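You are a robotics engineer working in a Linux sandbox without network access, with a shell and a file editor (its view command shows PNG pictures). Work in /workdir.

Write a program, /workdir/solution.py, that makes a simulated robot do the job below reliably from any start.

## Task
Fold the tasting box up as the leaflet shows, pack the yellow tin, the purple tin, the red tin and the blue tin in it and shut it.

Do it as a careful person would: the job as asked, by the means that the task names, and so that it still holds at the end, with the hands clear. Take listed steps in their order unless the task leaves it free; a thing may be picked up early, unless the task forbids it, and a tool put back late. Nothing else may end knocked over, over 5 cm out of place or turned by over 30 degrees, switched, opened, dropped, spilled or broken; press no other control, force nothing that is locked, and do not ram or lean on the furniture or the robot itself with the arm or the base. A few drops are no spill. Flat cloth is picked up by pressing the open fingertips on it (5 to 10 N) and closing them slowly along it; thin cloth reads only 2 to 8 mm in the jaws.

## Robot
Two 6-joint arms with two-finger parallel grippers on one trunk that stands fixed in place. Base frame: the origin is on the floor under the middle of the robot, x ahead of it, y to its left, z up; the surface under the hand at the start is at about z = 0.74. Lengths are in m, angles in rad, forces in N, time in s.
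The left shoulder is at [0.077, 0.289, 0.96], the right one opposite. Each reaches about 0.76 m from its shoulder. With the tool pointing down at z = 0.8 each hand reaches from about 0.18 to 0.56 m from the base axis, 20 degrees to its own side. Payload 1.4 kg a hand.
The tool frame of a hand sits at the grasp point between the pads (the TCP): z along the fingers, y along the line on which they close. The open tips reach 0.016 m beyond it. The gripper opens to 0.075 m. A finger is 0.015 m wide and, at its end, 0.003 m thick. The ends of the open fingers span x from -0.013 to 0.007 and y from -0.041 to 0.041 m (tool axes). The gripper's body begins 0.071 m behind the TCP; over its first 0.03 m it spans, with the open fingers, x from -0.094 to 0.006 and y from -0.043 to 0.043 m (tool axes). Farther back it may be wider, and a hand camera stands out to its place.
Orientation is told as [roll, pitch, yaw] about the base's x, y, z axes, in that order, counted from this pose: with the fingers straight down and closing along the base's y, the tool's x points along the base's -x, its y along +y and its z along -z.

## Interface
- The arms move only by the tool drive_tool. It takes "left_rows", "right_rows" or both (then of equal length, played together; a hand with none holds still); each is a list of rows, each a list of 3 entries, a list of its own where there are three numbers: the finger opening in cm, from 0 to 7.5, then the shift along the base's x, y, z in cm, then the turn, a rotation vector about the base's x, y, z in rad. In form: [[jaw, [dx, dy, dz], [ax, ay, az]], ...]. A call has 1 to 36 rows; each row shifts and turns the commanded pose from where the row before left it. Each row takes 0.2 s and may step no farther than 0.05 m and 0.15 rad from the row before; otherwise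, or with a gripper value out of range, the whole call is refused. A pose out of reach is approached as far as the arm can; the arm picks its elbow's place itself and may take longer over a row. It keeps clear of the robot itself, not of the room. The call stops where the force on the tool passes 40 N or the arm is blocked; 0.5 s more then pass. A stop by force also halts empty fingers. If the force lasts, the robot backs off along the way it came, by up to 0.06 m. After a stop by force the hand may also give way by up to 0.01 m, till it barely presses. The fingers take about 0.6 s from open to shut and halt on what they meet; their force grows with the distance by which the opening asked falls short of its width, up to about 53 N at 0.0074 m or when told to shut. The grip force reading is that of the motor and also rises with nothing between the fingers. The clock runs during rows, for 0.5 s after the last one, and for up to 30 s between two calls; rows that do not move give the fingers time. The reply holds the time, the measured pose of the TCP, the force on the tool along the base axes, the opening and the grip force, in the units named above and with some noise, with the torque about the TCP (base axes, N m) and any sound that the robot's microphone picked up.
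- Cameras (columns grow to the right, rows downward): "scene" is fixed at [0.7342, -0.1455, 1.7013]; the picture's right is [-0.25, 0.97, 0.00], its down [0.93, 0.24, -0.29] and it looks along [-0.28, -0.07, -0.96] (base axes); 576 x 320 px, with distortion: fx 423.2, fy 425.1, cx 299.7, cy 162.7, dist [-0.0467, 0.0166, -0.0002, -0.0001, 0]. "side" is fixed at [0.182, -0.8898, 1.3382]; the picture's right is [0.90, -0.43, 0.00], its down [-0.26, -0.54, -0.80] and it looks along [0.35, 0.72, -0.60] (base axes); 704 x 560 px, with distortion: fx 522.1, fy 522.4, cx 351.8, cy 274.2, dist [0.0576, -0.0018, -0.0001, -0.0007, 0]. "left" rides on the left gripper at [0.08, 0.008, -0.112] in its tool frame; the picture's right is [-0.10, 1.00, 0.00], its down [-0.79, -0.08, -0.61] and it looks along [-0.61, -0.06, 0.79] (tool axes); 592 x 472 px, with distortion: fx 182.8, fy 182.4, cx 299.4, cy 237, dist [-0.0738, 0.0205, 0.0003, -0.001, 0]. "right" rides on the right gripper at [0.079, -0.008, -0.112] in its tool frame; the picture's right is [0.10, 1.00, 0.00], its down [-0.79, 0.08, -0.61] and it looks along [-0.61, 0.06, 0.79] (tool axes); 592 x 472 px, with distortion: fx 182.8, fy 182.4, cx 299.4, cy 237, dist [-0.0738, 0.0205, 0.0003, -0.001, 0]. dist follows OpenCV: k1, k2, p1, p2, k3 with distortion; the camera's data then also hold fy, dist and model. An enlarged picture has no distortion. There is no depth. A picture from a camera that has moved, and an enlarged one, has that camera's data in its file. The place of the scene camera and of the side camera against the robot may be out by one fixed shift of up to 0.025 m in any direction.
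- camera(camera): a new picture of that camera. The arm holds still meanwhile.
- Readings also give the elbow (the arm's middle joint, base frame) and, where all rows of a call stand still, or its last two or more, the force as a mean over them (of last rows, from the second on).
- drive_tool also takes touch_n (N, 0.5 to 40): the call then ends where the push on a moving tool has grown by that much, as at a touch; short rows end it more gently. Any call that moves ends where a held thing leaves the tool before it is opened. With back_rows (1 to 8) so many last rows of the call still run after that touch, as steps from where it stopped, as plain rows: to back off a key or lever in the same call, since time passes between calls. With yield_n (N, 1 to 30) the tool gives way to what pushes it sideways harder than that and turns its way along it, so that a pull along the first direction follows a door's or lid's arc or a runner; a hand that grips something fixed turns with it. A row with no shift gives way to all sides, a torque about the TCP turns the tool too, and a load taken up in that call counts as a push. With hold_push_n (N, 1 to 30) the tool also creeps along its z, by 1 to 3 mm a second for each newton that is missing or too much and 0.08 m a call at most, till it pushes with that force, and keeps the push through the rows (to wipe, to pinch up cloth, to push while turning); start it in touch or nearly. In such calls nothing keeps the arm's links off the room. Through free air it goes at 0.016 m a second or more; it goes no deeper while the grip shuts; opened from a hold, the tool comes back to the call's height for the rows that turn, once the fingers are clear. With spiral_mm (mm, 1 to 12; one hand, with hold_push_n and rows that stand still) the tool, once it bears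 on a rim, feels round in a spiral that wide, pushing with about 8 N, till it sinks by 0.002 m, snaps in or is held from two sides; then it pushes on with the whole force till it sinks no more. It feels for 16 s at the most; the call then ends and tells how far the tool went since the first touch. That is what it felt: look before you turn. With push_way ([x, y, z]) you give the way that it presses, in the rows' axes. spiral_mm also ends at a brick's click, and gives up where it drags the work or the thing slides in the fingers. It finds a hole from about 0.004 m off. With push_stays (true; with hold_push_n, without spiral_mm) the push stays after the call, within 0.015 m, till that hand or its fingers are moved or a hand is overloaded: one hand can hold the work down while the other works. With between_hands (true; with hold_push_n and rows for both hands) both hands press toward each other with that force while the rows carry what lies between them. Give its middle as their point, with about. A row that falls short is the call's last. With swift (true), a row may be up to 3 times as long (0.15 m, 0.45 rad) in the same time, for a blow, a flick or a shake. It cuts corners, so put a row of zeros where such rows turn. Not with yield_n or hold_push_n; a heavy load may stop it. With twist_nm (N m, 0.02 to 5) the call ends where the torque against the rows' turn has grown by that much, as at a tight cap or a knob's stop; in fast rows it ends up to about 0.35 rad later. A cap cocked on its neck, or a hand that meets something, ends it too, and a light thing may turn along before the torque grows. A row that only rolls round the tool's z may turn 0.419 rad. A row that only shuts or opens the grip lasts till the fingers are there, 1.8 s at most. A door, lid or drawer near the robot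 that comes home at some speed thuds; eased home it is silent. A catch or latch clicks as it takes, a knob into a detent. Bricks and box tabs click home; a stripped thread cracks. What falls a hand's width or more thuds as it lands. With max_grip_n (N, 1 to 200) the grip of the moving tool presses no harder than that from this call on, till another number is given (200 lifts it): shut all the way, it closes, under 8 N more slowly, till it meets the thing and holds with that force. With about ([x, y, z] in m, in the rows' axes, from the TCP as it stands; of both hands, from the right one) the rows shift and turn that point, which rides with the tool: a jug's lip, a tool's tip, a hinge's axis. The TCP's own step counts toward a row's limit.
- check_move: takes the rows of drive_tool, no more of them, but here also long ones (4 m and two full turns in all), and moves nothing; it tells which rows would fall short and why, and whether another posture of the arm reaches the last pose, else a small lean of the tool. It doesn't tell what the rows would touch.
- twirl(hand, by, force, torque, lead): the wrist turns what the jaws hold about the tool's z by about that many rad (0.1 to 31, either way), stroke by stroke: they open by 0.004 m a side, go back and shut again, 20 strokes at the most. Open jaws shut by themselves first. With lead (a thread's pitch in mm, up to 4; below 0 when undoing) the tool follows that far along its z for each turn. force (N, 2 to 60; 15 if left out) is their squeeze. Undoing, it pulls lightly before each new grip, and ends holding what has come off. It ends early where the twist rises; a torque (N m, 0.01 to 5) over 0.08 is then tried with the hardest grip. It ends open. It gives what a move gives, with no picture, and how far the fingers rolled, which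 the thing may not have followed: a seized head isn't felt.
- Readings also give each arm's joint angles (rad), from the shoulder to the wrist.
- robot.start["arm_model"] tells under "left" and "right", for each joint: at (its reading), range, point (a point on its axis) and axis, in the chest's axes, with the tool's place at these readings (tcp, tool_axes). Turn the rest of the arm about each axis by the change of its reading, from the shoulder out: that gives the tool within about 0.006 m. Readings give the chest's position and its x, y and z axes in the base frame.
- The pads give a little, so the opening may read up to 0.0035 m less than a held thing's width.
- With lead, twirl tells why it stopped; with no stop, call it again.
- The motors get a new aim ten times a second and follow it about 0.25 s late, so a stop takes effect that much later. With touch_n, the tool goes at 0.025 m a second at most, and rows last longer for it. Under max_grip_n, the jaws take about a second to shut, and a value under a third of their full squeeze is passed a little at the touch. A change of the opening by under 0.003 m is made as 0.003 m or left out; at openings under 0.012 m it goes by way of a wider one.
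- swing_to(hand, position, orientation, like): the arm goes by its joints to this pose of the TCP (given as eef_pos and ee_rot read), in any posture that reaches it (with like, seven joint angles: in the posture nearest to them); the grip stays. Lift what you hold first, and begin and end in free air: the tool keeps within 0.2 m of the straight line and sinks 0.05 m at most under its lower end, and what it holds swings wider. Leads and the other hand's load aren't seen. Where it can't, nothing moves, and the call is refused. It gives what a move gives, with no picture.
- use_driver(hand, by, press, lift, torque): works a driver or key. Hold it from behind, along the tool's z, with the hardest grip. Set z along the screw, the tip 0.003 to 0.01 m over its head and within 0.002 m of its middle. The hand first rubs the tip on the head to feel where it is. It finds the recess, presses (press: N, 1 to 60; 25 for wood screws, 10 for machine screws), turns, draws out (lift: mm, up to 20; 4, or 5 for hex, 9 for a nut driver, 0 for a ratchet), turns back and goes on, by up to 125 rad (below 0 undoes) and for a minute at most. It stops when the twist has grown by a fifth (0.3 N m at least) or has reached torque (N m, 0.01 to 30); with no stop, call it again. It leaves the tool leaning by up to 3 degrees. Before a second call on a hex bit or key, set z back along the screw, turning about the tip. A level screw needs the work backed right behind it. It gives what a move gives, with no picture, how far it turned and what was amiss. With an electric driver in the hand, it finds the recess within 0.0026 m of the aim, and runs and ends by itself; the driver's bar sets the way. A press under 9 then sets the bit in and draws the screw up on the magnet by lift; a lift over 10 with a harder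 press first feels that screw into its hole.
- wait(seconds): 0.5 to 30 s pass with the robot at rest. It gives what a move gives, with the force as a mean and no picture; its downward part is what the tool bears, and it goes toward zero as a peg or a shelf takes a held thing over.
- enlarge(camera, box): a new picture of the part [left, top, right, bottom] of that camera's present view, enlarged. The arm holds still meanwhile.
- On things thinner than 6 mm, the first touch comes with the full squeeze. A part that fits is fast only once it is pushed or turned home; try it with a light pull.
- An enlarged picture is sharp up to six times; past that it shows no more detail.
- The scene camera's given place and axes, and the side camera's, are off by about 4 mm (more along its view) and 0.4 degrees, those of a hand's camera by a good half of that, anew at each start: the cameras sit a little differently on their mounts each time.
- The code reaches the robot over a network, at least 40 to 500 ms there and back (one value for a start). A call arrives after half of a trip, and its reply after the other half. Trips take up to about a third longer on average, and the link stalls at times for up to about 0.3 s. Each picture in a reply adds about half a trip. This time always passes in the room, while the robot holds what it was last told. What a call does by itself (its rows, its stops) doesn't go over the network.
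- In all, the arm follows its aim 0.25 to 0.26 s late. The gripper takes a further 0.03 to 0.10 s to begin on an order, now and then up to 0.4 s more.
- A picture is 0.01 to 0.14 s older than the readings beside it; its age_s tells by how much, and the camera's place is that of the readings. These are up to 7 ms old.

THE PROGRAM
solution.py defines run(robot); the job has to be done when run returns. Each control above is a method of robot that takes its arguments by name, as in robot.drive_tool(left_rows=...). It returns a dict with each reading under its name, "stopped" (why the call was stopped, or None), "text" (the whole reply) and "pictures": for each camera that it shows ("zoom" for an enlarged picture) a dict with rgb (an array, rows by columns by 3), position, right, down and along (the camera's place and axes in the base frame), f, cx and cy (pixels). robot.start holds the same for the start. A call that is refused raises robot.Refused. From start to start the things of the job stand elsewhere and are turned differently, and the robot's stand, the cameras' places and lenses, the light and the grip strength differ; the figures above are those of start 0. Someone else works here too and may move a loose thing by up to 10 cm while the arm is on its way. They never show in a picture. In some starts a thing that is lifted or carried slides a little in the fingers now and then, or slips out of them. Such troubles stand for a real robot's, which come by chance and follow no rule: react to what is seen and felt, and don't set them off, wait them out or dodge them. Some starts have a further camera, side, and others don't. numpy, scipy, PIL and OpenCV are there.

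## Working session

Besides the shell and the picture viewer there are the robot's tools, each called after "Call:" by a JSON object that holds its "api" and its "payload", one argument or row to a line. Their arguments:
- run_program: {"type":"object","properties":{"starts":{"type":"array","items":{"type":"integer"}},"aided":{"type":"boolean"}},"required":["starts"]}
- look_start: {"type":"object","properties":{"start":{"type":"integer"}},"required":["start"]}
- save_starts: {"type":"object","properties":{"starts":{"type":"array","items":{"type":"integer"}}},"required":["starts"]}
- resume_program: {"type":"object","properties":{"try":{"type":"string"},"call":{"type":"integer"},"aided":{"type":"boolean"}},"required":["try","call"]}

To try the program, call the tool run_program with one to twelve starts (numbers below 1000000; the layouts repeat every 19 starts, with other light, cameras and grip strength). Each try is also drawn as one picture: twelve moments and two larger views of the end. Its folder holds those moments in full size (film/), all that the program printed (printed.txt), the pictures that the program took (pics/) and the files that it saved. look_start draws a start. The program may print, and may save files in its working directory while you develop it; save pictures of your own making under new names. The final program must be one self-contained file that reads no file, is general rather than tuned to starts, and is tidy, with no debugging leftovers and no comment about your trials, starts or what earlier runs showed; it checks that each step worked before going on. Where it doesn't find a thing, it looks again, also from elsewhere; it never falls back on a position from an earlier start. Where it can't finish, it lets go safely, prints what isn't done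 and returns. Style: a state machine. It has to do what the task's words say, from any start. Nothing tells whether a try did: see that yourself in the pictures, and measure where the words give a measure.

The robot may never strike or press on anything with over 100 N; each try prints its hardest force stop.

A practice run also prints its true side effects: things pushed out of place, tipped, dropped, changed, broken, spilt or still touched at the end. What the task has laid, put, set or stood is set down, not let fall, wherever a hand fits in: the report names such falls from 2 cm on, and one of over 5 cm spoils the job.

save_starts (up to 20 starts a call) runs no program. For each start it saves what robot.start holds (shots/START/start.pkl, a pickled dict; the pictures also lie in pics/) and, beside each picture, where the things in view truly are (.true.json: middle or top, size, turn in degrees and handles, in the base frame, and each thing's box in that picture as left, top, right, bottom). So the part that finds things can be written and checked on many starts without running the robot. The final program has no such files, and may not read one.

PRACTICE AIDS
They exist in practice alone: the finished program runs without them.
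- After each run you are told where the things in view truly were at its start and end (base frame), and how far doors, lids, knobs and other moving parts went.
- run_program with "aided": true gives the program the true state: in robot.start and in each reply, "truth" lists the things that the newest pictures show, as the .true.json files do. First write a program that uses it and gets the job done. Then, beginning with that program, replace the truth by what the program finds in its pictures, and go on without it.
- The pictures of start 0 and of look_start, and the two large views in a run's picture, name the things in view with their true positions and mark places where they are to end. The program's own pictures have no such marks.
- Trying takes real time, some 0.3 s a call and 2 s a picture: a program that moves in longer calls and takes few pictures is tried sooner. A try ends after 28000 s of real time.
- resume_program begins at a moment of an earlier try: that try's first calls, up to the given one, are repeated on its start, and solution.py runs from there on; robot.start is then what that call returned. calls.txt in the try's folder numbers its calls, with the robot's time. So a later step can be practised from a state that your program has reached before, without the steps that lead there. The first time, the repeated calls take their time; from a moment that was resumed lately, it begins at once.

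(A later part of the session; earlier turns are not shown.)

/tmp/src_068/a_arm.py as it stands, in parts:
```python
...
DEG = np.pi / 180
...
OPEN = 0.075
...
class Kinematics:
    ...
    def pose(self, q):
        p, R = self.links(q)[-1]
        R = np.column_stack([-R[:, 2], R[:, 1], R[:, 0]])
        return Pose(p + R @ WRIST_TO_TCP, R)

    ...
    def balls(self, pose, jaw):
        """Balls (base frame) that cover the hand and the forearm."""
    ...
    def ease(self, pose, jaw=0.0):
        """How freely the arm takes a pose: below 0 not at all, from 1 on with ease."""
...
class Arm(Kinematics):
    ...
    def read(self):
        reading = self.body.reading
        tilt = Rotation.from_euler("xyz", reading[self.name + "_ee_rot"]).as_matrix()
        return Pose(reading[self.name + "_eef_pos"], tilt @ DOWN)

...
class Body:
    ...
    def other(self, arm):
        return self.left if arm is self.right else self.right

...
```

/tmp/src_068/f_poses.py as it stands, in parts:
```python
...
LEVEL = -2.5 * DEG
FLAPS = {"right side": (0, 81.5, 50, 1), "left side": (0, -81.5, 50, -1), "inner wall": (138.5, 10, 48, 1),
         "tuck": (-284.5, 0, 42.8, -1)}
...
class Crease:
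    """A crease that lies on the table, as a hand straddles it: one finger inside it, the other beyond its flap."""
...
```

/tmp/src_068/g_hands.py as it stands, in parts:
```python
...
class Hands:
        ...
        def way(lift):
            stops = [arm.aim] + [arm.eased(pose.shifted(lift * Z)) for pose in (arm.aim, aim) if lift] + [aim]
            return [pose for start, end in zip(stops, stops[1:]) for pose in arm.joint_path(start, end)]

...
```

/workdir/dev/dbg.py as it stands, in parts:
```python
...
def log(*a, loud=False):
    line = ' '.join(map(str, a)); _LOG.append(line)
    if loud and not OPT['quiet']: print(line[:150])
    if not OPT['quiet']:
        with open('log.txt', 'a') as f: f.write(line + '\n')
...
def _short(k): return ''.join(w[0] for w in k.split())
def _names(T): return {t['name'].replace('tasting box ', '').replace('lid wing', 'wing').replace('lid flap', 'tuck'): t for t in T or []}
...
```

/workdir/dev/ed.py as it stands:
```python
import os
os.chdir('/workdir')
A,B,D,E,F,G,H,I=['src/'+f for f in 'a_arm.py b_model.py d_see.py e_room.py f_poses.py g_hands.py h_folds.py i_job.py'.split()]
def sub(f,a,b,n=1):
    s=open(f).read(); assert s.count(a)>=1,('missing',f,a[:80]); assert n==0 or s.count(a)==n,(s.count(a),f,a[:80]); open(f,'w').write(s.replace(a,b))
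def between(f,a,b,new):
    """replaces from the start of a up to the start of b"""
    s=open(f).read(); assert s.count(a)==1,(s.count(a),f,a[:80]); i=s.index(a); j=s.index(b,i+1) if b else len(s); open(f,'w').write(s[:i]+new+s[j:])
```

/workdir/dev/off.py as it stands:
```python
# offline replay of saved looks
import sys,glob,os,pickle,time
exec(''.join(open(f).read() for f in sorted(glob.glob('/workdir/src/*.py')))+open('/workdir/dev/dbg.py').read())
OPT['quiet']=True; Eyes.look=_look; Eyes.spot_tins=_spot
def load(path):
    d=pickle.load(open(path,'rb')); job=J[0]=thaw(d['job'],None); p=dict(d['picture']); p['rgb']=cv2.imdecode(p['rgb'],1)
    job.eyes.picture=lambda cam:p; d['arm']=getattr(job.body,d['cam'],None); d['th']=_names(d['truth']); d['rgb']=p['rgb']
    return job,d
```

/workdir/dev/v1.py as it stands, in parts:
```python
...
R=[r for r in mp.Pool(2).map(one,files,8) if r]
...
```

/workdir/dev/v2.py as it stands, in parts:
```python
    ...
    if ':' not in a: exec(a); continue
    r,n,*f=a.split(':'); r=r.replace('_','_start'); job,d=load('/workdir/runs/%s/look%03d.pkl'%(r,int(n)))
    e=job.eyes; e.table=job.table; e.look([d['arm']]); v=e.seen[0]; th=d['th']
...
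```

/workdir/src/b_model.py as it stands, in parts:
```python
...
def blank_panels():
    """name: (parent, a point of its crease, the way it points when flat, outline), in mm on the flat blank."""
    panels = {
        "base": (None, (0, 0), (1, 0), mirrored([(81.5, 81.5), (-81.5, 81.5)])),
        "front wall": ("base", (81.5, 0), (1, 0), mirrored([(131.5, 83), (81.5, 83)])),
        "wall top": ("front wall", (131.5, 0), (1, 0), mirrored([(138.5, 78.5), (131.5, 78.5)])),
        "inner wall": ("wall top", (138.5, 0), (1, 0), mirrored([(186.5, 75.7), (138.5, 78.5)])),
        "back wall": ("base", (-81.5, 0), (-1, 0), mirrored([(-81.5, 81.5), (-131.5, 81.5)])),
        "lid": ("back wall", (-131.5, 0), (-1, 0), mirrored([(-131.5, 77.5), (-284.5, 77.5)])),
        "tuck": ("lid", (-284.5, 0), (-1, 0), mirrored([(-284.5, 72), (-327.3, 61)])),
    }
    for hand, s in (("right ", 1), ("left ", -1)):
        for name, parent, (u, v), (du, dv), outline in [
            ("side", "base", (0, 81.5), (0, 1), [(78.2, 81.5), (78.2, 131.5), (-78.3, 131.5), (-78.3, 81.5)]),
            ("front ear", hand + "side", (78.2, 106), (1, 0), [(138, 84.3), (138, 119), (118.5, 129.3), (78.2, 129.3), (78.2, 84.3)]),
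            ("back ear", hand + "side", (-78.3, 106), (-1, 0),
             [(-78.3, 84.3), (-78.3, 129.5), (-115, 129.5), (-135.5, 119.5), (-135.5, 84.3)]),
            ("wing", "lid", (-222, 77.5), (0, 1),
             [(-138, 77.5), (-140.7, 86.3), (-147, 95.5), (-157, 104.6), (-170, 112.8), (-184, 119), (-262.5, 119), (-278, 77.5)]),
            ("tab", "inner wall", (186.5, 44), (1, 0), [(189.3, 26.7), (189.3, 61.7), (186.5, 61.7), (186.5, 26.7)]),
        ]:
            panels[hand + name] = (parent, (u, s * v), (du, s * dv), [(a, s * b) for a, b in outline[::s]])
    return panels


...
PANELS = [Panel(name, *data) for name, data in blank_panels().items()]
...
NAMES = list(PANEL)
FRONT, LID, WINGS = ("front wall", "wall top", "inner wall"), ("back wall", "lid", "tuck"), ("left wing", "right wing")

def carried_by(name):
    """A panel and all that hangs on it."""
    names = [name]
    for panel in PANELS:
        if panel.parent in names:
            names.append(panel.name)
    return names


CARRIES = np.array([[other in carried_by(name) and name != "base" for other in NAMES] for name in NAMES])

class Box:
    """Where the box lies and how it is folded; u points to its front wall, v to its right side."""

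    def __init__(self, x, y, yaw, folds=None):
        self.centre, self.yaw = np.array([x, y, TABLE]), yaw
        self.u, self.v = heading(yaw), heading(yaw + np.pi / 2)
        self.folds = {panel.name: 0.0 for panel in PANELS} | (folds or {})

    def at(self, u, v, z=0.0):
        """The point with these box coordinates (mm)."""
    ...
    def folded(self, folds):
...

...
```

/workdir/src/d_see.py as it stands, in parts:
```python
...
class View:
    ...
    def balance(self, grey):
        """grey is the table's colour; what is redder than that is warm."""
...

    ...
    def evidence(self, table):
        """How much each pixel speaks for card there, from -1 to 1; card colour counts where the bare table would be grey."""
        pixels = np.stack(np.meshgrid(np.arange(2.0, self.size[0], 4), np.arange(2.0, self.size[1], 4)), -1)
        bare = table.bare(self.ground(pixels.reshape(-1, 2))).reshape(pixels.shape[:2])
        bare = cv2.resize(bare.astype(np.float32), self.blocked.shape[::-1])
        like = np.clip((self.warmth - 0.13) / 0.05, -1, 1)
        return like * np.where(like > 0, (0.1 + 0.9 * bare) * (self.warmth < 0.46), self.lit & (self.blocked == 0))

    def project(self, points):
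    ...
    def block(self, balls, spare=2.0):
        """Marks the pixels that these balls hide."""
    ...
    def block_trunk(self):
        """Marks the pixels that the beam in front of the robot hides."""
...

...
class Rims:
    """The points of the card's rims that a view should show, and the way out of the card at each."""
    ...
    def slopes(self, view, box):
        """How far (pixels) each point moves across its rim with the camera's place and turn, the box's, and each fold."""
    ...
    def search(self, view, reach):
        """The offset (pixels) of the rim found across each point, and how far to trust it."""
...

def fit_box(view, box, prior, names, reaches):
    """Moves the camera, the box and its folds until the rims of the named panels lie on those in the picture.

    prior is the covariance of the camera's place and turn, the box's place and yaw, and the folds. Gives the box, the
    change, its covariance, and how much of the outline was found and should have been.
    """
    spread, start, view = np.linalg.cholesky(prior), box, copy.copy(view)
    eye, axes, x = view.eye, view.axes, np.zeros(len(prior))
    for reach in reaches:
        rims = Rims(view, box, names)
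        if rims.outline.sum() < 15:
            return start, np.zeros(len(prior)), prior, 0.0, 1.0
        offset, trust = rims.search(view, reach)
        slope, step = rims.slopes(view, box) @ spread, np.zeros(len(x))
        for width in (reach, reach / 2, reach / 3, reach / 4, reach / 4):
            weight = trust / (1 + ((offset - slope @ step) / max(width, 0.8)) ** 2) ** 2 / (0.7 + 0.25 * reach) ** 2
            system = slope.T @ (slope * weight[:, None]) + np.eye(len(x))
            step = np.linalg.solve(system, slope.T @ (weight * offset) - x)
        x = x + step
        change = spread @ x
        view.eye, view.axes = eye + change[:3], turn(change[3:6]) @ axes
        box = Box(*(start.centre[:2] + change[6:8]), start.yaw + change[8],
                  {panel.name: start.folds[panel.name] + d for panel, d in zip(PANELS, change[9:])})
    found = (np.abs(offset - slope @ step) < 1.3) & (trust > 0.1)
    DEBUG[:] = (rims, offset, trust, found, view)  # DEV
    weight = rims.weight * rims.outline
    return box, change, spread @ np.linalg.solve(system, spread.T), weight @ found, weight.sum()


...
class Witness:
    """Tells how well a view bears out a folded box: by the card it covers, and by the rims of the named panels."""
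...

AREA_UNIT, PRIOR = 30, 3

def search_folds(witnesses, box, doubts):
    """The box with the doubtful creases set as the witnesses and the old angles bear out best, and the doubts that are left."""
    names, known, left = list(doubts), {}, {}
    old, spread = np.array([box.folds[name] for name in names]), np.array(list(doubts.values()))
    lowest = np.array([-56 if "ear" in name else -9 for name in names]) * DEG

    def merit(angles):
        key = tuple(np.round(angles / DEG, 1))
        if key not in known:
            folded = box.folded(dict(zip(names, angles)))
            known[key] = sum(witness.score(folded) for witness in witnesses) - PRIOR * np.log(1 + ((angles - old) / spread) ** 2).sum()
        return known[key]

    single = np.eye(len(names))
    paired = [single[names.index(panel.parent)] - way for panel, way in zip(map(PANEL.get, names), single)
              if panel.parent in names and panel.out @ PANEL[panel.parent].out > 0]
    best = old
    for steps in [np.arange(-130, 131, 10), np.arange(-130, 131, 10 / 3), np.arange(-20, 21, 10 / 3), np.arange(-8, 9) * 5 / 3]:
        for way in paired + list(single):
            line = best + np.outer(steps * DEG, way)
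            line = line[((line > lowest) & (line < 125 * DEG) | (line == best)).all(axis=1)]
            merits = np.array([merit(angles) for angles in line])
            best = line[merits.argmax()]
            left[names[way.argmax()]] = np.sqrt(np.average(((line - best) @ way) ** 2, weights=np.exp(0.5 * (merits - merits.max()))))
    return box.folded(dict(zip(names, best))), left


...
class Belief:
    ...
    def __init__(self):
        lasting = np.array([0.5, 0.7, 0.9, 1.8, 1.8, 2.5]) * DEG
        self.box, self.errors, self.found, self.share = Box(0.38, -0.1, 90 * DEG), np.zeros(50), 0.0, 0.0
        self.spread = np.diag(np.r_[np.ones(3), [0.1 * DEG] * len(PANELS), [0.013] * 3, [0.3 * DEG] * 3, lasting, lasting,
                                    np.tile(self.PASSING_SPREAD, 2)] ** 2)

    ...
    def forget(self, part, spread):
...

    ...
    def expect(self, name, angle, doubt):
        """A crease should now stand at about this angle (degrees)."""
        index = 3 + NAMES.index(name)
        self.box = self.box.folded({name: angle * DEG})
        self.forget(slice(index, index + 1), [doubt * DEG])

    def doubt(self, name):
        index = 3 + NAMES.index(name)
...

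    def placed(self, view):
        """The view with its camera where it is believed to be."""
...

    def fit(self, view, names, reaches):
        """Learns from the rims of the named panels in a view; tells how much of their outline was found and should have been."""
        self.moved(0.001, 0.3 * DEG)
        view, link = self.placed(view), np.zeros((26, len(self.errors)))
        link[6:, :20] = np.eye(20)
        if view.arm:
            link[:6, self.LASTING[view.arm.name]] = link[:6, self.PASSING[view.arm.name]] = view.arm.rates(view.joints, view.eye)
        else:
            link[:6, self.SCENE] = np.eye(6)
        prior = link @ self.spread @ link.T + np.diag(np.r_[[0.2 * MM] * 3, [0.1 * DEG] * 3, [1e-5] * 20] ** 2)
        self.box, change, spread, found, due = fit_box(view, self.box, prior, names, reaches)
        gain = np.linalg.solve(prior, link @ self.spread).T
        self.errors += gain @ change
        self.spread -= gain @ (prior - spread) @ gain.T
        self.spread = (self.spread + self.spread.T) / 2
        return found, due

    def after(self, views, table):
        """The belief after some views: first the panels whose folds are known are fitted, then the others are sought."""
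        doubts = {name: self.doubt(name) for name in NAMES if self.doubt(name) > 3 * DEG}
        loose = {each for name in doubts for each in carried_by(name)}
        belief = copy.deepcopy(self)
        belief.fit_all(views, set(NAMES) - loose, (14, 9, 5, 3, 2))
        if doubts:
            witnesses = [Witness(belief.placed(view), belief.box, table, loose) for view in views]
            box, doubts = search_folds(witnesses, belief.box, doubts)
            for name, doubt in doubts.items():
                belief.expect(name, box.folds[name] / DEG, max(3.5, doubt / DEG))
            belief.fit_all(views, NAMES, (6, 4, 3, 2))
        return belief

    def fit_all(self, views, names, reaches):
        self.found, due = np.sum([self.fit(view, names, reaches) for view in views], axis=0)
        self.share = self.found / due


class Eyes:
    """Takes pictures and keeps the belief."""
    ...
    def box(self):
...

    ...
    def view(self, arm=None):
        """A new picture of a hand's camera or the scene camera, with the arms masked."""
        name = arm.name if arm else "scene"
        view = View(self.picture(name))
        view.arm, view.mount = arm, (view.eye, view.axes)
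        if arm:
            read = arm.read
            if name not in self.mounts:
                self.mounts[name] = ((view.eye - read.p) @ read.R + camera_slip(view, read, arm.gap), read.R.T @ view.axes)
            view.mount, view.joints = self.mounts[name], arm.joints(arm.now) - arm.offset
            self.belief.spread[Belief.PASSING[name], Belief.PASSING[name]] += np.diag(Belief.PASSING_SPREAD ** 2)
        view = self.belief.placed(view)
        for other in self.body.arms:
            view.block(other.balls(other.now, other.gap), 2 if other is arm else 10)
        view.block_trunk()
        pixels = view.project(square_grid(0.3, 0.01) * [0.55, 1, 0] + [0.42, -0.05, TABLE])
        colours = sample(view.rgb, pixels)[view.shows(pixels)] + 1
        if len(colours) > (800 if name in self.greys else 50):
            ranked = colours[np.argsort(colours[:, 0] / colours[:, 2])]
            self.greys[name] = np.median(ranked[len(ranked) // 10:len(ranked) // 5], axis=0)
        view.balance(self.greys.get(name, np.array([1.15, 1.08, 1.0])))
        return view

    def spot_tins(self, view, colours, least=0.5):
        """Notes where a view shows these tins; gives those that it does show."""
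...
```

```bash
cd /workdir && cat > dev/sq.py <<'E'
# true values of some folds along a run: sq.py RUN from to folds
exec(open('/workdir/dev/off.py').read())
for r in sorted(glob.glob('/workdir/runs/%s*'%sys.argv[1])):
    out=[]; last=None
    for f in sorted(glob.glob(r+'/look*.pkl')):
        d=pickle.load(open(f,'rb')); th={_short(k):t['now'] for k,t in _names(d['truth']).items() if 'now' in t}
        if th.get('fw',0)>80 or th.get('l',0)>3 or th.get('t',0)>3 or out:
            s='/'.join('%.0f'%th[k] if k in th else '?' for k in sys.argv[2].split(','))
            if s!=last and re.search('[1-9]',s): out.append('%s:%s %s'%(f[-6:-4],d['where'][-4:],s))
            last=s
    print(r[14:],' '.join(out))
E
python3 dev/sq.py 066 bw,l; python3 dev/sq.py 068 bw,l; awk '/== raise_lid/,/== tuck t/' runs/068_start1/log.txt | sed -E 's/ F [-0-9,]+//g; s/ P 0,0,0//' | cut -c1-150 | head -50
```

```text
066_start1 66:wing ?/22 67:tock ?/20 70:ront 16/? 71:wing ?/20 75:wing ?/21 77:wing ?/18 79:tuck ?/16 81:k_in 48/31 82:tock 21/?
066_start14 51:wing ?/31 53:wing ?/30 54:wing ?/28 57:k_in 90/63 58:shut ?/95
066_start16 70:wing ?/19 71:wing ?/17 73:wing ?/16 76:k_in 88/38 77:tock 43/?
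066_start17 59:wing ?/37 62:wing ?/38 64:tuck ?/37 66:k_in 87/64 67:shut ?/95
066_start2 
066_start3 53:wing ?/41 55:wing ?/41 57:wing ?/41 59:tuck ?/41 61:k_in 85/71 62:shut ?/95
066_start5 59:wing ?/31 63:tuck ?/30 65:k_in 90/64 66:shut ?/95
066_start6 57:wing ?/42 60:wing ?/40 63:k_in 85/72 64:shut ?/95
066_start8 62:wing ?/40 63:wing ?/37 65:wing ?/36 68:k_in 89/67 69:shut ?/95
066_start9 58:wing ?/32 59:wing ?/33 61:wing ?/31 64:k_in 90/64 65:shut ?/95
068_start1 57:wing ?/21 58:wing ?/19 60:wing ?/18 64:k_in 87/36 65:tock 44/? 70:k_in 90/41 71:tock 46/?
== raise_lid t591.0
 594 raise_lid R g0.0/39 at -342,1,14 off -0,1,1
 596 land<raise_lid R g0.0/40 at -343,-0,-0 P 0,0,-2 off -2,-0,-2
 609 raise_lid R g0.0/39 at -64,5,102 P 2,-0,-1 off 1,5,1
 613 raise_lid R g0.0/39 at -299,2,149 off 1,2,-1
 614 watch_lid R g74.9/0 at -281,1,227 off -1,1,-3
  look56 r q0.84 0.390 0.070 83 err 11 -5 0 bw=23~1/? l=34~1/? t=17~1/20
== wings t614.4 cpu 13
== fold_wing t614.4
 617 fold_wing R g60.1/0 at -218,-107,163 off -1,1,5
  look57 r q0.81 0.390 0.071 83 err 11 -4 0 l=33~1/21
 619 fold_wing R g60.1/0 at -211,-106,110 off -0,1,5
 622 swing_flap<fold_wing R g2.2/56 at -212,-106,108 off -1,1,3
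!! swing_flap<fold_wing r [ 0.418 -0.133  0.857] {'joint': -3}
 632 swing_flap<fold_wing R g2.2/56 at -203,-54,116 off -3,-1,-1
 636 fold_wing R g29.9/0 at -254,-77,186 off 1,4,-3
  look58 r q0.93 0.392 0.073 83 err 13 -1 -1 t=0~1/-3 lw=86~1/82
== fold_wing t636.5
 641 fold_wing R g60.1/0 at -240,115,141 off 0,-1,3
  look59 r q0.84 0.389 0.070 83 err 11 -4 -1 
 643 fold_wing R g60.1/0 at -212,108,106 off -0,0,1
 650 swing_flap<fold_wing R g4.3/10 at -200,106,114 off 2,3,-1
 652 swing_flap<fold_wing R g4.3/10 at -199,106,114 off 2,3,-1
 661 swing_flap<fold_wing R g4.3/10 at -201,49,114 off 2,-1,1
 666 fold_wing R g29.9/0 at -240,79,199 off 1,3,-2
  look60 r q0.79 0.388 0.068 83 err 10 -6 0 l=27~1/18 t=-0~1/-3 rw=88~2/86
== tuck t665.5 cpu 15
```

```bash
cd /workdir && sed -n 205,426p src/a_arm.py
```

```text
    def ease(self, pose, jaw=0.0):
        """How freely the arm takes a pose: below 0 not at all, from 1 on with ease."""
        margin = (self.margin(pose) - 0.02) / 0.2
        if margin < -1:
            return margin
        balls = self.balls(self.pose(self.joints(pose) - self.offset), jaw)
        hand, shoulder = balls[:HAND], balls[-5:]
        return min(margin, (gap_to_trunk(hand) - 0.004) / 0.02, (gap_between(hand, shoulder) - 0.045) / 0.02)


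class Arm(Kinematics):
    """One arm: moves are queued with to(), by(), swing() and stay(), and played by go()."""

    def __init__(self, body, name, side):
        super().__init__(side)
        self.body, self.name = body, name
        self.jaw, self.sent, self.astray, self.afloat = min(OPEN, self.gap), self.read, False, True
        self.push, self.point = np.zeros(3), TIP * Z
        self.relax()

    @property
    def read(self):
        reading = self.body.reading
        tilt = Rotation.from_euler("xyz", reading[self.name + "_ee_rot"]).as_matrix()
        return Pose(reading[self.name + "_eef_pos"], tilt @ DOWN)

    @property
    def now(self):
        pose = self.read
        q = self.joints(pose)
        if q is None:
            return pose
        load = self.torques(q, pose, HAND_WEIGHT, HAND_MIDDLE) - self.torques(q, pose, self.push, self.point)
        return self.pose(q + self.offset + JOINT_FLEX * load)

    @property
    def gap(self):
        return self.body.reading[self.name + "_finger_gap"]

    @property
    def grip(self):
        return self.body.reading[self.name + "_grip_force"]

    @property
    def force(self):
        return np.array(self.body.reading[self.name + "_wrist_force"])

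    def give_up(self):
        """After a stop the robot aims at where it is."""
        self.push, self.point, self.sent, self.astray = np.zeros(3), TIP * Z, self.read, True
        self.relax()

    def regain(self):
        """After a stop the robot's aim is known only roughly; in free air it is given anew."""
        body, angles = self.body, Rotation.from_matrix(self.sent.R @ DOWN).as_euler("xyz")
        with contextlib.suppress(body.robot.Refused):
            body.reading = body.robot.swing_to(hand=self.name, position=self.sent.p.tolist(), orientation=angles.tolist(),
                                               like=list(body.reading[self.name + "_joint angles"]))
            self.astray = bool(body.reading["stopped"])

    def relax(self):
        """Drops what is queued; the next move begins where the hand is, without a push."""
        self.aim, self.command, self.steps = self.now, self.sent, []
        self.push, self.point = np.zeros(3), TIP * Z

    def correct(self, offset):
        q = self.joints(self.aim)
        if q is not None:
            self.aim = self.pose(q + offset - self.offset)
        self.offset = offset

    def loaded(self, aim, push, point):
        """What to command so that the soft arm stands at aim and pushes as asked at a point of the tool."""
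        q = self.joints(aim)
        if q is None:
            raise Trouble("the %s arm cannot reach there" % self.name)
        load = self.torques(q, aim, push, point)
        sag = JOINT_FLEX * (self.torques(q, aim, HAND_WEIGHT, HAND_MIDDLE) - load)
        return self.pose(np.clip(q - self.offset - sag + load / JOINT_STIFFNESS, JOINT_LOW - [0, 0, 0.15, 0, 0, 0], JOINT_HIGH))

    def allowed(self, aim, jaw, push, point):
        """The command for an aim, kept off the trunk: by pushing a little ahead as well, or else by standing farther ahead."""
        for ahead in np.linspace(0, 0.22, 12):
            command = self.loaded(aim, push + ahead * np.linalg.norm(push) * X, point)
            if gap_to_trunk(self.hand(command, jaw)) >= 0:
                return command
        while gap_to_trunk(self.hand(command, jaw)) < 0:
            command = command.shifted(MM * X)
        return command

    def queue(self, aim, jaw, push, point):
        self.command = self.allowed(aim, max(jaw, self.gap), push, point)
        self.aim, self.jaw, self.push, self.point, self.afloat = aim, jaw, push, point, False
        self.steps.append((self.command, jaw))

    def to(self, aim=None, jaw=None, speed=0.12, spin=0.6, push=None, point=None, rows=1):
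        """Goes straight to aim, while the push (N, at a point of the tool) changes evenly to the one given."""
        start, old_push, old_point = self.aim, self.push, self.point
        aim = start if aim is None else aim
        jaw = self.jaw if jaw is None else jaw
        push = old_push if push is None else push + np.zeros(3)
        point = old_point if point is None else point
        length, angle = start.distance(aim)
        time = max(length / speed, angle / spin, np.linalg.norm(push - old_push) / 30)
        count = max(rows, int(np.ceil(time / ROW_TIME - 1e-6)))
        for t in np.arange(1, count + 1) / count:
            self.queue(start.toward(aim, t), jaw, old_push + t * (push - old_push), old_point + t * (point - old_point))
        return self

    def by(self, shift, **how):
        return self.to(self.aim.shifted(shift), **how)

    def rise(self, height, **how):
        return self.to(self.eased(self.aim.shifted(height * Z)), **how)

    def stay(self, seconds, jaw=None):
        return self.to(jaw=jaw, rows=int(round(seconds / ROW_TIME)))

    def clamp(self, grip):
        """Plays what is queued, then shuts the fingers and waits till they stand still."""
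        self.to(jaw=0, rows=5).go(max_grip_n=grip)
        for _ in range(6):
            gap = self.gap
            if self.grip > 0.6 * min(grip, 30):
                break
            self.stay(0.6).go()
            if gap - self.gap < 0.7 * MM:
                break
        return self.gap

    def shortfall(self, most):
        """The further push (N, this much at most) that would take the soft arm's tip to where it aims."""
        rates = self.rates(self.joints(self.aim), self.aim.tip)[:3]
        more = np.linalg.solve(rates * (1 / JOINT_STIFFNESS + JOINT_FLEX) @ rates.T, self.aim.tip - self.now.tip)
        return more * min(1, most / (np.linalg.norm(more) + 1e-9))

    def room(self, poses, jaw=0.0):
        """Like ease, with the other arm where it aims."""
        other = self.body.other(self)
        others = other.balls(other.aim, other.jaw)
        return min(min(self.ease(pose, jaw), (gap_between(self.balls(pose, jaw), others) - 0.012) / 0.02) for pose in poses)

    def joint_path(self, start, aim):
        first, last = self.joints(start), self.joints(aim)
        if first is None or last is None:
            raise Trouble("the %s arm cannot reach there" % self.name)
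        count = int(np.abs(last - first).max() / 0.1) + 1
        return [self.pose(first + t * (last - first)) for t in np.arange(1, count + 1) / count]

    def follow(self, poses, jaw=None):
        for pose in poses:
            self.queue(pose, self.jaw if jaw is None else jaw, np.zeros(3), self.point)
        return self

    def swing(self, aim, jaw=None):
        """Goes to aim by the joints."""
        return self.follow(self.joint_path(self.aim, aim), jaw)

    def go(self, **options):
        self.body.go(**options)


class Body:
    """The robot with its two arms and its newest reading."""

    def __init__(self, robot):
        self.robot, self.reading, self.clicks = robot, robot.start, 0
        self.left, self.right = self.arms = Arm(self, "left", 1), Arm(self, "right", -1)

    def other(self, arm):
        return self.left if arm is self.right else self.right

    def send(self, tracks, first, options):
        """Plays as many steps from the first on as one call holds; gives the step that each row belongs to."""
        rows, owners, before = {arm: [] for arm in tracks}, [], {arm: arm.sent for arm in tracks}
        for index in range(first, len(next(iter(tracks.values())))):
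            sizes = np.array([arm.sent.distance(track[index][0]) for arm, track in tracks.items()])
            parts = int((sizes / [0.048, 0.145]).max()) + 1
            if len(owners) + parts > 36:
                break
            for arm, track in tracks.items():
                command, jaw = track[index]
                shift, vector = (command.p - arm.sent.p) * 100 / parts, turn_of(command.R @ arm.sent.R.T) / parts
                rows[arm] += [[float(np.clip(jaw, 0, OPEN) * 100), shift.tolist(), vector.tolist()]] * parts
                arm.sent = command
            owners += [index] * parts
        try:
            self.reading = self.robot.drive_tool(**{arm.name + "_rows": each for arm, each in rows.items()}, **options)
        except self.robot.Refused as refusal:
            for arm, command in before.items():
                arm.sent = command
            raise Trouble(str(refusal)) from None
        self.clicks += sum(sounds.count("click") for sounds in re.findall(r"heard: (.*)", self.reading["text"]))
        return owners

    def go(self, carrying=False, **options):
        """Plays the queued steps of both arms. Card that slides between the pads stops a call; then it goes on."""
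        count = max(len(arm.steps) for arm in self.arms)
        tracks = {arm: arm.steps + [(arm.command, arm.jaw)] * (count - len(arm.steps)) for arm in self.arms}
        moving, done, slips = [arm for arm in self.arms if arm.steps], 0, 0
        self.left.steps, self.right.steps = [], []
        while done < count:
            owners = self.send({arm: tracks[arm] for arm in moving}, done, options)
            stop, done, options = self.reading["stopped"], owners[-1] + 1, {}
            if stop and "left the tool" in stop and not carrying and slips < 4:
                row = re.search(r"row (\d+)", stop)
                done = owners[min(int(row[1]), len(owners)) - 1] if row else owners[-1]
                moving, slips = self.arms, slips + 1
                for arm in self.arms:
                    arm.sent, arm.astray = arm.read, True
            elif stop:
                for arm in self.arms:
                    arm.give_up()
                raise Trouble(stop)
            elif short := re.search(r"(\w+) hand out of reach.*?row (\d+)", self.reading["text"]):
                index = owners[min(int(short[2]), len(owners)) - 1]
                for arm in moving:
                    arm.sent, arm.astray = tracks[arm][max(0, index - (arm.name == short[1]))][0], True
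                raise Trouble("the %s hand fell short" % short[1])
        for arm in self.arms:
            if arm.astray and arm.afloat:
                arm.regain()
```

```bash
cd /workdir && cat > dev/wg.py <<'E'
exec(open('/workdir/dev/off.py').read())
for r in sorted(f for a in sys.argv[1:] for f in glob.glob('/workdir/runs/%s*'%a)):
    out=[]
    for f in sorted(glob.glob(r+'/look*.pkl')):
        d=pickle.load(open(f,'rb'))
        if d['where']=='fold_wing':
            job,d=load(f)
            for n in WINGS:
                if abs(job.eyes.belief.doubt(n)/DEG-5)<0.01: out.append('%s top %.0f -> %s'%(n[0],job.box.folds[n]/DEG/0.63+12,'%.0f'%d['th'][n]['now'] if n in d['th'] else '?'))
    L=re.findall(r'swing_flap<fold_wing R (g\S+) at \S+ P \S+ F \S+ off (\S+)',open(r+'/log.txt').read())
    print(r[14:],np.round(job.box.centre[:2],3),round(job.box.yaw/DEG),out,' '.join('%s(%s)'%x for x in L))
E
python3 dev/wg.py 066 068
```

```text
066_start1 [0.393 0.072] 83 ['l top 136 -> 78', 'l top 157 -> 91', 'r top 91 -> 48', 'r top 157 -> 89'] g0.0/38(-8,-3,9) g2.2/56(-1,1,1) g2.2/56(-1,0,0) g2.2/56(-2,-0,1) g2.2/56(-3,3,-3) g3.6/12(-4,4,-4) g3.6/12(-4,4,-3) g2.9/9(-3,-2,0) g2.2/56(-2,2,-2) g2.2/56(-2,2,-0)
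066_start14 [0.399 0.099] 80 ['l top 157 -> 91', 'r top 157 -> 90'] g1.9/57(-1,-1,0) g1.9/57(-0,1,-1) g2.2/56(-1,-0,1) g2.2/58(-0,2,0)
066_start16 [0.406 0.091] 82 ['l top 147 -> 84', 'r top 157 -> 89'] g1.9/60(-0,-1,2) g1.9/60(-1,-1,-2) g2.6/22(1,2,-1) g2.6/21(1,-3,-1)
066_start17 [0.393 0.065] 82 ['l top 157 -> 91', 'r top 157 -> 90'] g2.1/57(-2,1,3) g2.1/57(-2,-0,1) g2.1/57(-1,1,1) g2.1/57(-1,1,1)
066_start2 [0.393 0.065] 82 [] 
066_start3 [0.375 0.068] 81 ['l top 147 -> 84', 'l top 157 -> 92', 'r top 157 -> 87'] g1.9/51(0,2,1) g1.9/51(0,1,0) g2.3/51(0,1,1) g1.9/51(-2,4,-2) g4.2/13(-1,4,-0) g4.2/13(-1,4,-0) g3.4/10(2,-2,1)
066_start5 [0.392 0.076] 82 ['l top 157 -> 91', 'r top 157 -> 89'] g2.1/51(-1,-1,1) g2.1/50(0,1,-1) g2.1/51(-1,0,1) g2.1/51(1,-1,1)
066_start6 [0.395 0.097] 83 ['l top 157 -> 90', 'r top 157 -> 90'] g1.9/55(-1,-2,-0) g1.9/55(0,-0,-1) g2.2/55(-1,-0,-0) g2.2/55(0,0,1)
066_start8 [0.395 0.099] 82 ['l top 157 -> 90', 'r top 157 -> 89'] g2.2/51(-1,1,-3) g2.2/50(-2,1,-2) g2.6/13(-1,1,-1) g2.6/13(-1,1,-1) g2.6/13(-1,-1,-0)
066_start9 [0.394 0.098] 81 ['l top 157 -> 90', 'r top 157 -> 90'] g1.9/53(-1,0,-1) g1.9/53(-1,2,-2) g2.2/53(-2,0,-0) g2.2/53(1,1,0)
068_start1 [0.389 0.07 ] 83 ['l top 147 -> 82', 'r top 157 -> 86'] g2.2/56(-1,1,3) g2.2/56(-3,-1,-1) g4.3/10(2,3,-1) g4.3/10(2,3,-1) g4.3/10(2,-1,1)
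```

```bash
cd /workdir && cat > /tmp/e.py <<'E'
exec(open('/workdir/dev/ed.py').read())
sub(D,'''        like = np.clip((self.warmth - 0.13) / 0.05, -1, 1)
        return like * np.where(like > 0, (0.1 + 0.9 * bare) * (self.warmth < 0.46), self.lit & (self.blocked == 0))
''','''        like, rim = np.clip((self.warmth - 0.13) / 0.05, -1, 1), np.ones((5, 5), np.uint8)
        card = cv2.erode(np.maximum(like, 0) * (0.1 + 0.9 * bare) * (self.warmth < 0.46), rim)
        return card - cv2.erode(np.maximum(-like, 0) * self.lit * (self.blocked == 0), rim)
''')
sub(D,'AREA_UNIT, PRIOR = 30, 3','AREA_UNIT, PRIOR = 30, 4')
between(D,'    def after(self, views, table):','    def fit_all(','''    def after(self, views, table):
        """The belief after some views: the panels whose folds are known are fitted, then new and unknown folds are sought."""
        unknown = [name for name in NAMES if self.doubt(name) > 4.5 * DEG]
        doubts = {name: max(self.doubt(name), 3 * DEG) for name in NAMES if name in unknown or name in self.unchecked}
        belief = copy.deepcopy(self)
        belief.fit_all(views, set(NAMES) - carried_by(*unknown))
        if doubts:
            witnesses = [Witness(belief.placed(view), belief.box, table, carried_by(*doubts)) for view in views]
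            box = search_folds(witnesses, belief.box, doubts)
            changed = [name for name in doubts if name in unknown or abs(box.folds[name] - belief.box.folds[name]) > 7 * DEG]
            if changed:
                belief = copy.deepcopy(self)
                for name in changed:
                    belief.expect(name, box.folds[name] / DEG, np.clip(doubts[name] / DEG, 5, 10))
                belief.fit_all(views, NAMES)
        belief.spread[self.FOLDS, self.FOLDS] += np.diag(0.1 * np.minimum(np.diag(self.spread)[self.FOLDS], (15 * DEG) ** 2))
        belief.unchecked = set()
        return belief

''')
sub(D,'''    def fit_all(self, views, names, reaches):
        self.found, due = np.sum([self.fit(view, names, reaches) for view in views], axis=0)''','''    def fit_all(self, views, names):
        self.found, due = np.sum([self.fit(view, names) for view in views], axis=0)''')
sub(D,'def fit(self, view, names, reaches):','def fit(self, view, names):')
sub(D,'fit_box(view, self.box, prior, names, reaches)','fit_box(view, self.box, prior, names)')
sub(D,'def fit_box(view, box, prior, names, reaches):','def fit_box(view, box, prior, names):')
sub(D,'    for reach in reaches:\n        rims = Rims(view, box, names)','    for reach in (14, 9, 5, 3, 2):\n        rims = Rims(view, box, names)')
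sub(D,'''        self.forget(slice(index, index + 1), [doubt * DEG])
''','''        self.forget(slice(index, index + 1), [doubt * DEG])
        self.unchecked.add(name)
''')
sub(D,'''np.zeros(50), 0.0, 0.0
''','''np.zeros(50), 0.0, 0.0
        self.unchecked = set()
''')
sub(D,'''    """The box with the doubtful creases set as the witnesses and the old angles bear out best, and the doubts that are left."""
    names, known, left = list(doubts), {}, {}''','''    """The box with the doubtful creases set as the witnesses and the old angles bear out best."""
    names, known = list(doubts), {}''')
sub(D,'''            merits = np.array([merit(angles) for angles in line])
            best = line[merits.argmax()]
            left[names[way.argmax()]] = np.sqrt(np.average(((line - best) @ way) ** 2, weights=np.exp(0.5 * (merits - merits.max()))))
    return box.folded(dict(zip(names, best))), left
''','''            best = max(line, key=merit)
    return box.folded(dict(zip(names, best)))
''')
sub(D,'''            line = line[((line > lowest) & (line < 125 * DEG) | (line == best)).all(axis=1)]
            best = max(line, key=merit)''','''            best = max([best, *line[((line > lowest) & (line < 125 * DEG) | (way == 0)).all(axis=1)]], key=merit)''')
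between(B,'def carried_by(name):','CARRIES =','''def carried_by(*panels):
    """Some panels and all that hang on them."""
    names = set(panels)
    for panel in PANELS:
        if panel.parent in names:
            names.add(panel.name)
    return names


''')
s=open('/workdir/dev/off.py').read()
s=s.replace("    return job,d","    b=job.eyes.belief\n    if not hasattr(b,'unchecked'): b.unchecked={n for n in NAMES if b.doubt(n)>1.6*DEG}\n    if not hasattr(job.eyes,'table'): job.eyes.table=job.__dict__['table']\n    return job,d")
open('/workdir/dev/off.py','w').write(s)
E
python3 /tmp/e.py; export OMP_NUM_THREADS=1; python3 dev/v1.py 066,068
cat > dev/vp.py <<'E'
exec(open('/workdir/dev/off.py').read())
def sigma(job,v,arm,pose,name,ang):
    v=copy.copy(v); v.eye,v.axes=pose.p+pose.R@v.mount[0],pose.R@v.mount[1]; v.blocked=0*v.blocked
    for o in job.body.arms: v.block(o.balls(pose,OPEN) if o is arm else o.balls(o.now,o.gap),2 if o is arm else 10)
    v.block_trunk(); box=job.box.folded({name:ang*DEG}); r=Rims(v,box,NAMES); S=r.slopes(v,box)[r.outline]; w=r.weight[r.outline]
    S=S[:,list(range(6))+[9+NAMES.index(name)]]*np.r_[[0.004]*3,[0.7*DEG]*3,10*DEG]
    return 10*np.sqrt(np.linalg.inv(S.T@(S*w[:,None])/9+np.eye(7))[6,6])
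for r,n,name in (('066_start17',56,'tuck'),('066_start1',39,'inner wall'),('066_start14',13,'left side'),('066_start14',12,'right side')):
    job,d=load('/workdir/runs/%s/look%03d.pkl'%(r,n)); arm=d['arm']; v=job.eyes.view(arm); c=Crease(job.box,name); print(name,d['where'])
    for h in (0.07,0.035):
      for roll in (0,25,-25):
        print(' h',h,'roll',roll,*['%.0f: %.1f e%.1f |'%(i*1000,sigma(job,v,arm,c.pose(i,h+max(0,-np.sin(roll*DEG))*OPEN,roll*DEG,OPEN),name,8),min(1,arm.ease(c.pose(i,h,roll*DEG,OPEN),OPEN))) for i in (-0.13,-0.07,-0.02,0.02,0.07,0.12,0.17)])
E
python3 dev/vp.py
```

```text
227 looks 345 folds; >4 70 >8 28 >15 12 time 0.9449585965026318 3.910071849822998
066_1:039 lift_flap r q0.74 iw 19>8~3/1
066_1:081 tuck_in l q0.86 l 69>37~3/31
066_14:052 fold_wing r q0.87 t 5>17~4/-2
066_16:076 tuck_in l q0.82 l 69>66~3/38
066_16:077 take_stock s q0.80 bw 87>18~7/43
066_17:018 raise_side r q0.97 rfe -30>-30~11/-39
066_17:021 raise_side r q0.96 lfe -30>-24~5/-14
066_17:060 fold_wing r q0.70 t 5>25~4/-3
066_17:066 tuck_in l q0.88 l 69>83~3/64
066_2:021 raise_side r q0.95 lfe -30>-25~5/-10
066_2:023 raise_side r q0.94 lfe -30>-24~5/-11
066_3:015 raise_side r q0.98 rfe -30>-30~11/-40
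066_3:056 fold_wing r q0.93 lw 91>86~2/92
066_3:062 shut l q0.79 l 90>89~5/95
066_5:016 raise_side r q0.98 rfe -30>-30~11/-39
066_5:019 raise_side r q0.97 lfe -30>-24~4/-14
066_5:060 fold_wing r q0.82 t 5>26~4/-3
066_5:062 fold_wing r q0.81 t 5>12~4/-2
066_6:019 raise_side r q0.92 lfe -30>-25~4/-11
066_6:021 raise_side r q0.88 lfe -30>-23~4/-12
066_6:026 fold_ear l q0.87 rs 94>92~1/86
066_6:058 fold_wing r q0.86 t 5>15~4/-3
066_6:060 fold_wing r q0.83 t 5>4~4/-3
066_8:022 raise_side r q0.87 lfe -30>-21~5/-8
066_8:063 fold_wing r q0.81 t 5>-14~4/-3
066_9:023 raise_side r q0.98 rfe -30>-30~11/-39
066_9:025 raise_side r q0.95 lfe -30>-25~5/-14
066_9:059 fold_wing r q0.84 t 5>12~4/-2
068_1:036 lift_flap r q0.57 iw 13>37~4/9
068_1:060 fold_wing r q0.77 rw 91>92~3/86
068_1:064 tuck_in l q0.88 l 69>68~3/36
068_1:065 take_stock s q0.88 bw 88>30~7/44
068_1:070 tuck_in l q0.95 l 69>7~4/41 lw 46>46~3/80
068_1:071 take_stock s q0.86 bw 87>25~7/46
tuck lift_flap
 h 0.07 roll 0 -130: 2.0 e1.0 | -70: 3.1 e1.0 | -20: 3.9 e1.0 | 20: 5.5 e1.0 | 70: 5.8 e1.0 | 120: 3.0 e1.0 | 170: 2.1 e1.0 |
 h 0.07 roll 25 -130: 2.7 e1.0 | -70: 5.7 e1.0 | -20: 6.0 e1.0 | 20: 4.9 e1.0 | 70: 3.3 e1.0 | 120: 2.7 e1.0 | 170: 2.5 e0.3 |
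 h 0.07 roll -25 -130: 2.3 e1.0 | -70: 2.4 e1.0 | -20: 2.8 e1.0 | 20: 3.9 e1.0 | 70: 5.8 e1.0 | 120: 4.2 e1.0 | 170: 2.3 e1.0 |
 h 0.035 roll 0 -130: 1.7 e1.0 | -70: 2.5 e1.0 | -20: 3.2 e1.0 | 20: 4.6 e1.0 | 70: 4.1 e1.0 | 120: 2.1 e1.0 | 170: 1.6 e1.0 |
 h 0.035 roll 25 -130: 2.6 e1.0 | -70: 6.0 e1.0 | -20: 5.2 e1.0 | 20: 3.8 e1.0 | 70: 2.7 e1.0 | 120: 2.1 e1.0 | 170: 2.0 e0.9 |
 h 0.035 roll -25 -130: 1.9 e1.0 | -70: 2.1 e1.0 | -20: 2.3 e1.0 | 20: 3.0 e1.0 | 70: 8.8 e1.0 | 120: 3.2 e1.0 | 170: 2.2 e1.0 |
inner wall lift_flap
 h 0.07 roll 0 -130: 2.1 e-5.1 | -70: 3.5 e-5.1 | -20: 4.3 e-5.1 | 20: 4.5 e1.0 | 70: 4.3 e1.0 | 120: 2.8 e1.0 | 170: 2.4 e1.0 |
 h 0.07 roll 25 -130: 2.7 e-5.1 | -70: 7.7 e1.0 | -20: 4.9 e1.0 | 20: 4.5 e1.0 | 70: 3.1 e1.0 | 120: 2.7 e1.0 | 170: 2.3 e1.0 |
 h 0.07 roll -25 -130: 2.4 e-5.1 | -70: 2.6 e-5.1 | -20: 4.0 e-5.1 | 20: 3.9 e-5.1 | 70: 9.4 e-5.1 | 120: 3.7 e0.0 | 170: 2.8 e1.0 |
 h 0.035 roll 0 -130: 1.7 e-5.1 | -70: 3.0 e-5.1 | -20: 4.0 e-5.1 | 20: 3.9 e1.0 | 70: 3.6 e1.0 | 120: 2.2 e1.0 | 170: 2.0 e1.0 |
 h 0.035 roll 25 -130: 2.8 e-0.1 | -70: 7.4 e1.0 | -20: 4.2 e1.0 | 20: 3.7 e1.0 | 70: 2.6 e1.0 | 120: 2.1 e1.0 | 170: 2.2 e1.0 |
 h 0.035 roll -25 -130: 1.9 e-5.1 | -70: 2.1 e-5.1 | -20: 3.4 e-5.1 | 20: 3.4 e-5.1 | 70: 8.3 e-5.1 | 120: 3.3 e0.5 | 170: 2.2 e1.0 |
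left side lift_flap
 h 0.07 roll 0 -130: 1.8 e-5.1 | -70: 2.6 e-5.1 | -20: 3.5 e1.0 | 20: 5.0 e1.0 | 70: 4.7 e1.0 | 120: 3.7 e1.0 | 170: 3.3 e1.0 |
 h 0.07 roll 25 -130: 4.5 e1.0 | -70: 5.2 e1.0 | -20: 4.2 e1.0 | 20: 3.9 e1.0 | 70: 3.0 e1.0 | 120: 2.8 e1.0 | 170: 2.5 e1.0 |
 h 0.07 roll -25 -130: 2.0 e-5.1 | -70: 2.2 e-5.1 | -20: 2.8 e-5.1 | 20: 3.9 e-5.1 | 70: 9.8 e-0.0 | 120: 6.8 e1.0 | 170: 3.8 e1.0 |
 h 0.035 roll 0 -130: 3.1 e-5.1 | -70: 2.9 e-5.1 | -20: 4.0 e1.0 | 20: 4.1 e1.0 | 70: 4.5 e1.0 | 120: 3.2 e1.0 | 170: 3.3 e1.0 |
 h 0.035 roll 25 -130: 3.8 e1.0 | -70: 6.8 e1.0 | -20: 4.7 e1.0 | 20: 3.9 e1.0 | 70: 3.2 e1.0 | 120: 2.7 e1.0 | 170: 2.3 e1.0 |
 h 0.035 roll -25 -130: 1.8 e-5.1 | -70: 1.8 e-5.1 | -20: 2.5 e-5.1 | 20: 3.6 e-5.1 | 70: 8.1 e0.4 | 120: 5.8 e1.0 | 170: 3.5 e1.0 |
right side lift_flap
 h 0.07 roll 0 -130: 3.4 e-1.1 | -70: 4.7 e-1.1 | -20: 4.7 e-0.5 | 20: 4.3 e1.0 | 70: 3.7 e1.0 | 120: 2.8 e1.0 | 170: 2.5 e1.0 |
 h 0.07 roll 25 -130: 4.4 e-1.1 | -70: 9.0 e-0.9 | -20: 5.3 e0.3 | 20: 4.3 e1.0 | 70: 2.8 e1.0 | 120: 2.6 e0.4 | 170: 2.1 e-0.9 |
 h 0.07 roll -25 -130: 6.0 e-1.4 | -70: 2.3 e-1.4 | -20: 3.0 e-1.4 | 20: 3.6 e-0.4 | 70: 5.2 e1.0 | 120: 5.0 e1.0 | 170: 3.7 e1.0 |
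 h 0.035 roll 0 -130: 3.6 e-1.3 | -70: 5.3 e-1.3 | -20: 4.2 e-1.1 | 20: 4.2 e0.8 | 70: 4.3 e1.0 | 120: 2.9 e1.0 | 170: 2.6 e1.0 |
 h 0.035 roll 25 -130: 3.8 e-1.1 | -70: 9.7 e-1.1 | -20: 4.6 e0.3 | 20: 3.7 e1.0 | 70: 2.7 e1.0 | 120: 2.2 e0.9 | 170: 2.0 e-0.3 |
 h 0.035 roll -25 -130: 10.0 e-1.4 | -70: 2.4 e-1.4 | -20: 3.3 e-1.4 | 20: 3.9 e-0.4 | 70: 5.6 e1.0 | 120: 4.5 e1.0 | 170: 3.6 e1.0 |
```

```bash
cd /workdir && cat > /tmp/e.py <<'E'
exec(open('/workdir/dev/ed.py').read())
sub(D,'''        for other in self.body.arms:
            view.block(other.balls(other.now, other.gap), 2 if other is arm else 10)
        view.block_trunk()
''','''        for other in self.body.arms:
            if other is not arm:
                view.block(other.balls(other.now, other.gap), 10)
        others, view.blocked = view.blocked, np.zeros_like(view.blocked)
        view.block_trunk()
        view.block(arm.balls(arm.now, arm.gap) if arm else ())
        own, view.blocked = view.blocked, view.blocked | others
''')
sub(D,'''        view.balance(self.greys.get(name, np.array([1.15, 1.08, 1.0])))
''','''        view.balance(self.greys.get(name, np.array([1.15, 1.08, 1.0])))
        card = cv2.erode((view.warmth > 0.19).astype(np.uint8), np.ones((5, 5)))
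        view.blocked = own | others & (1 - cv2.dilate(card, np.ones((13, 13))))
''')
sub(D,"(0.1 + 0.9 * bare)","(0.15 + 0.85 * bare)")
E
python3 /tmp/e.py; python3 dev/v2.py 066_17:66:l:700 066_16:76:l:700 068_1:70:l:700 068_1:64:l:700 066_16:77:l:250 068_1:36:iw:500
```

```text
(no output)
```

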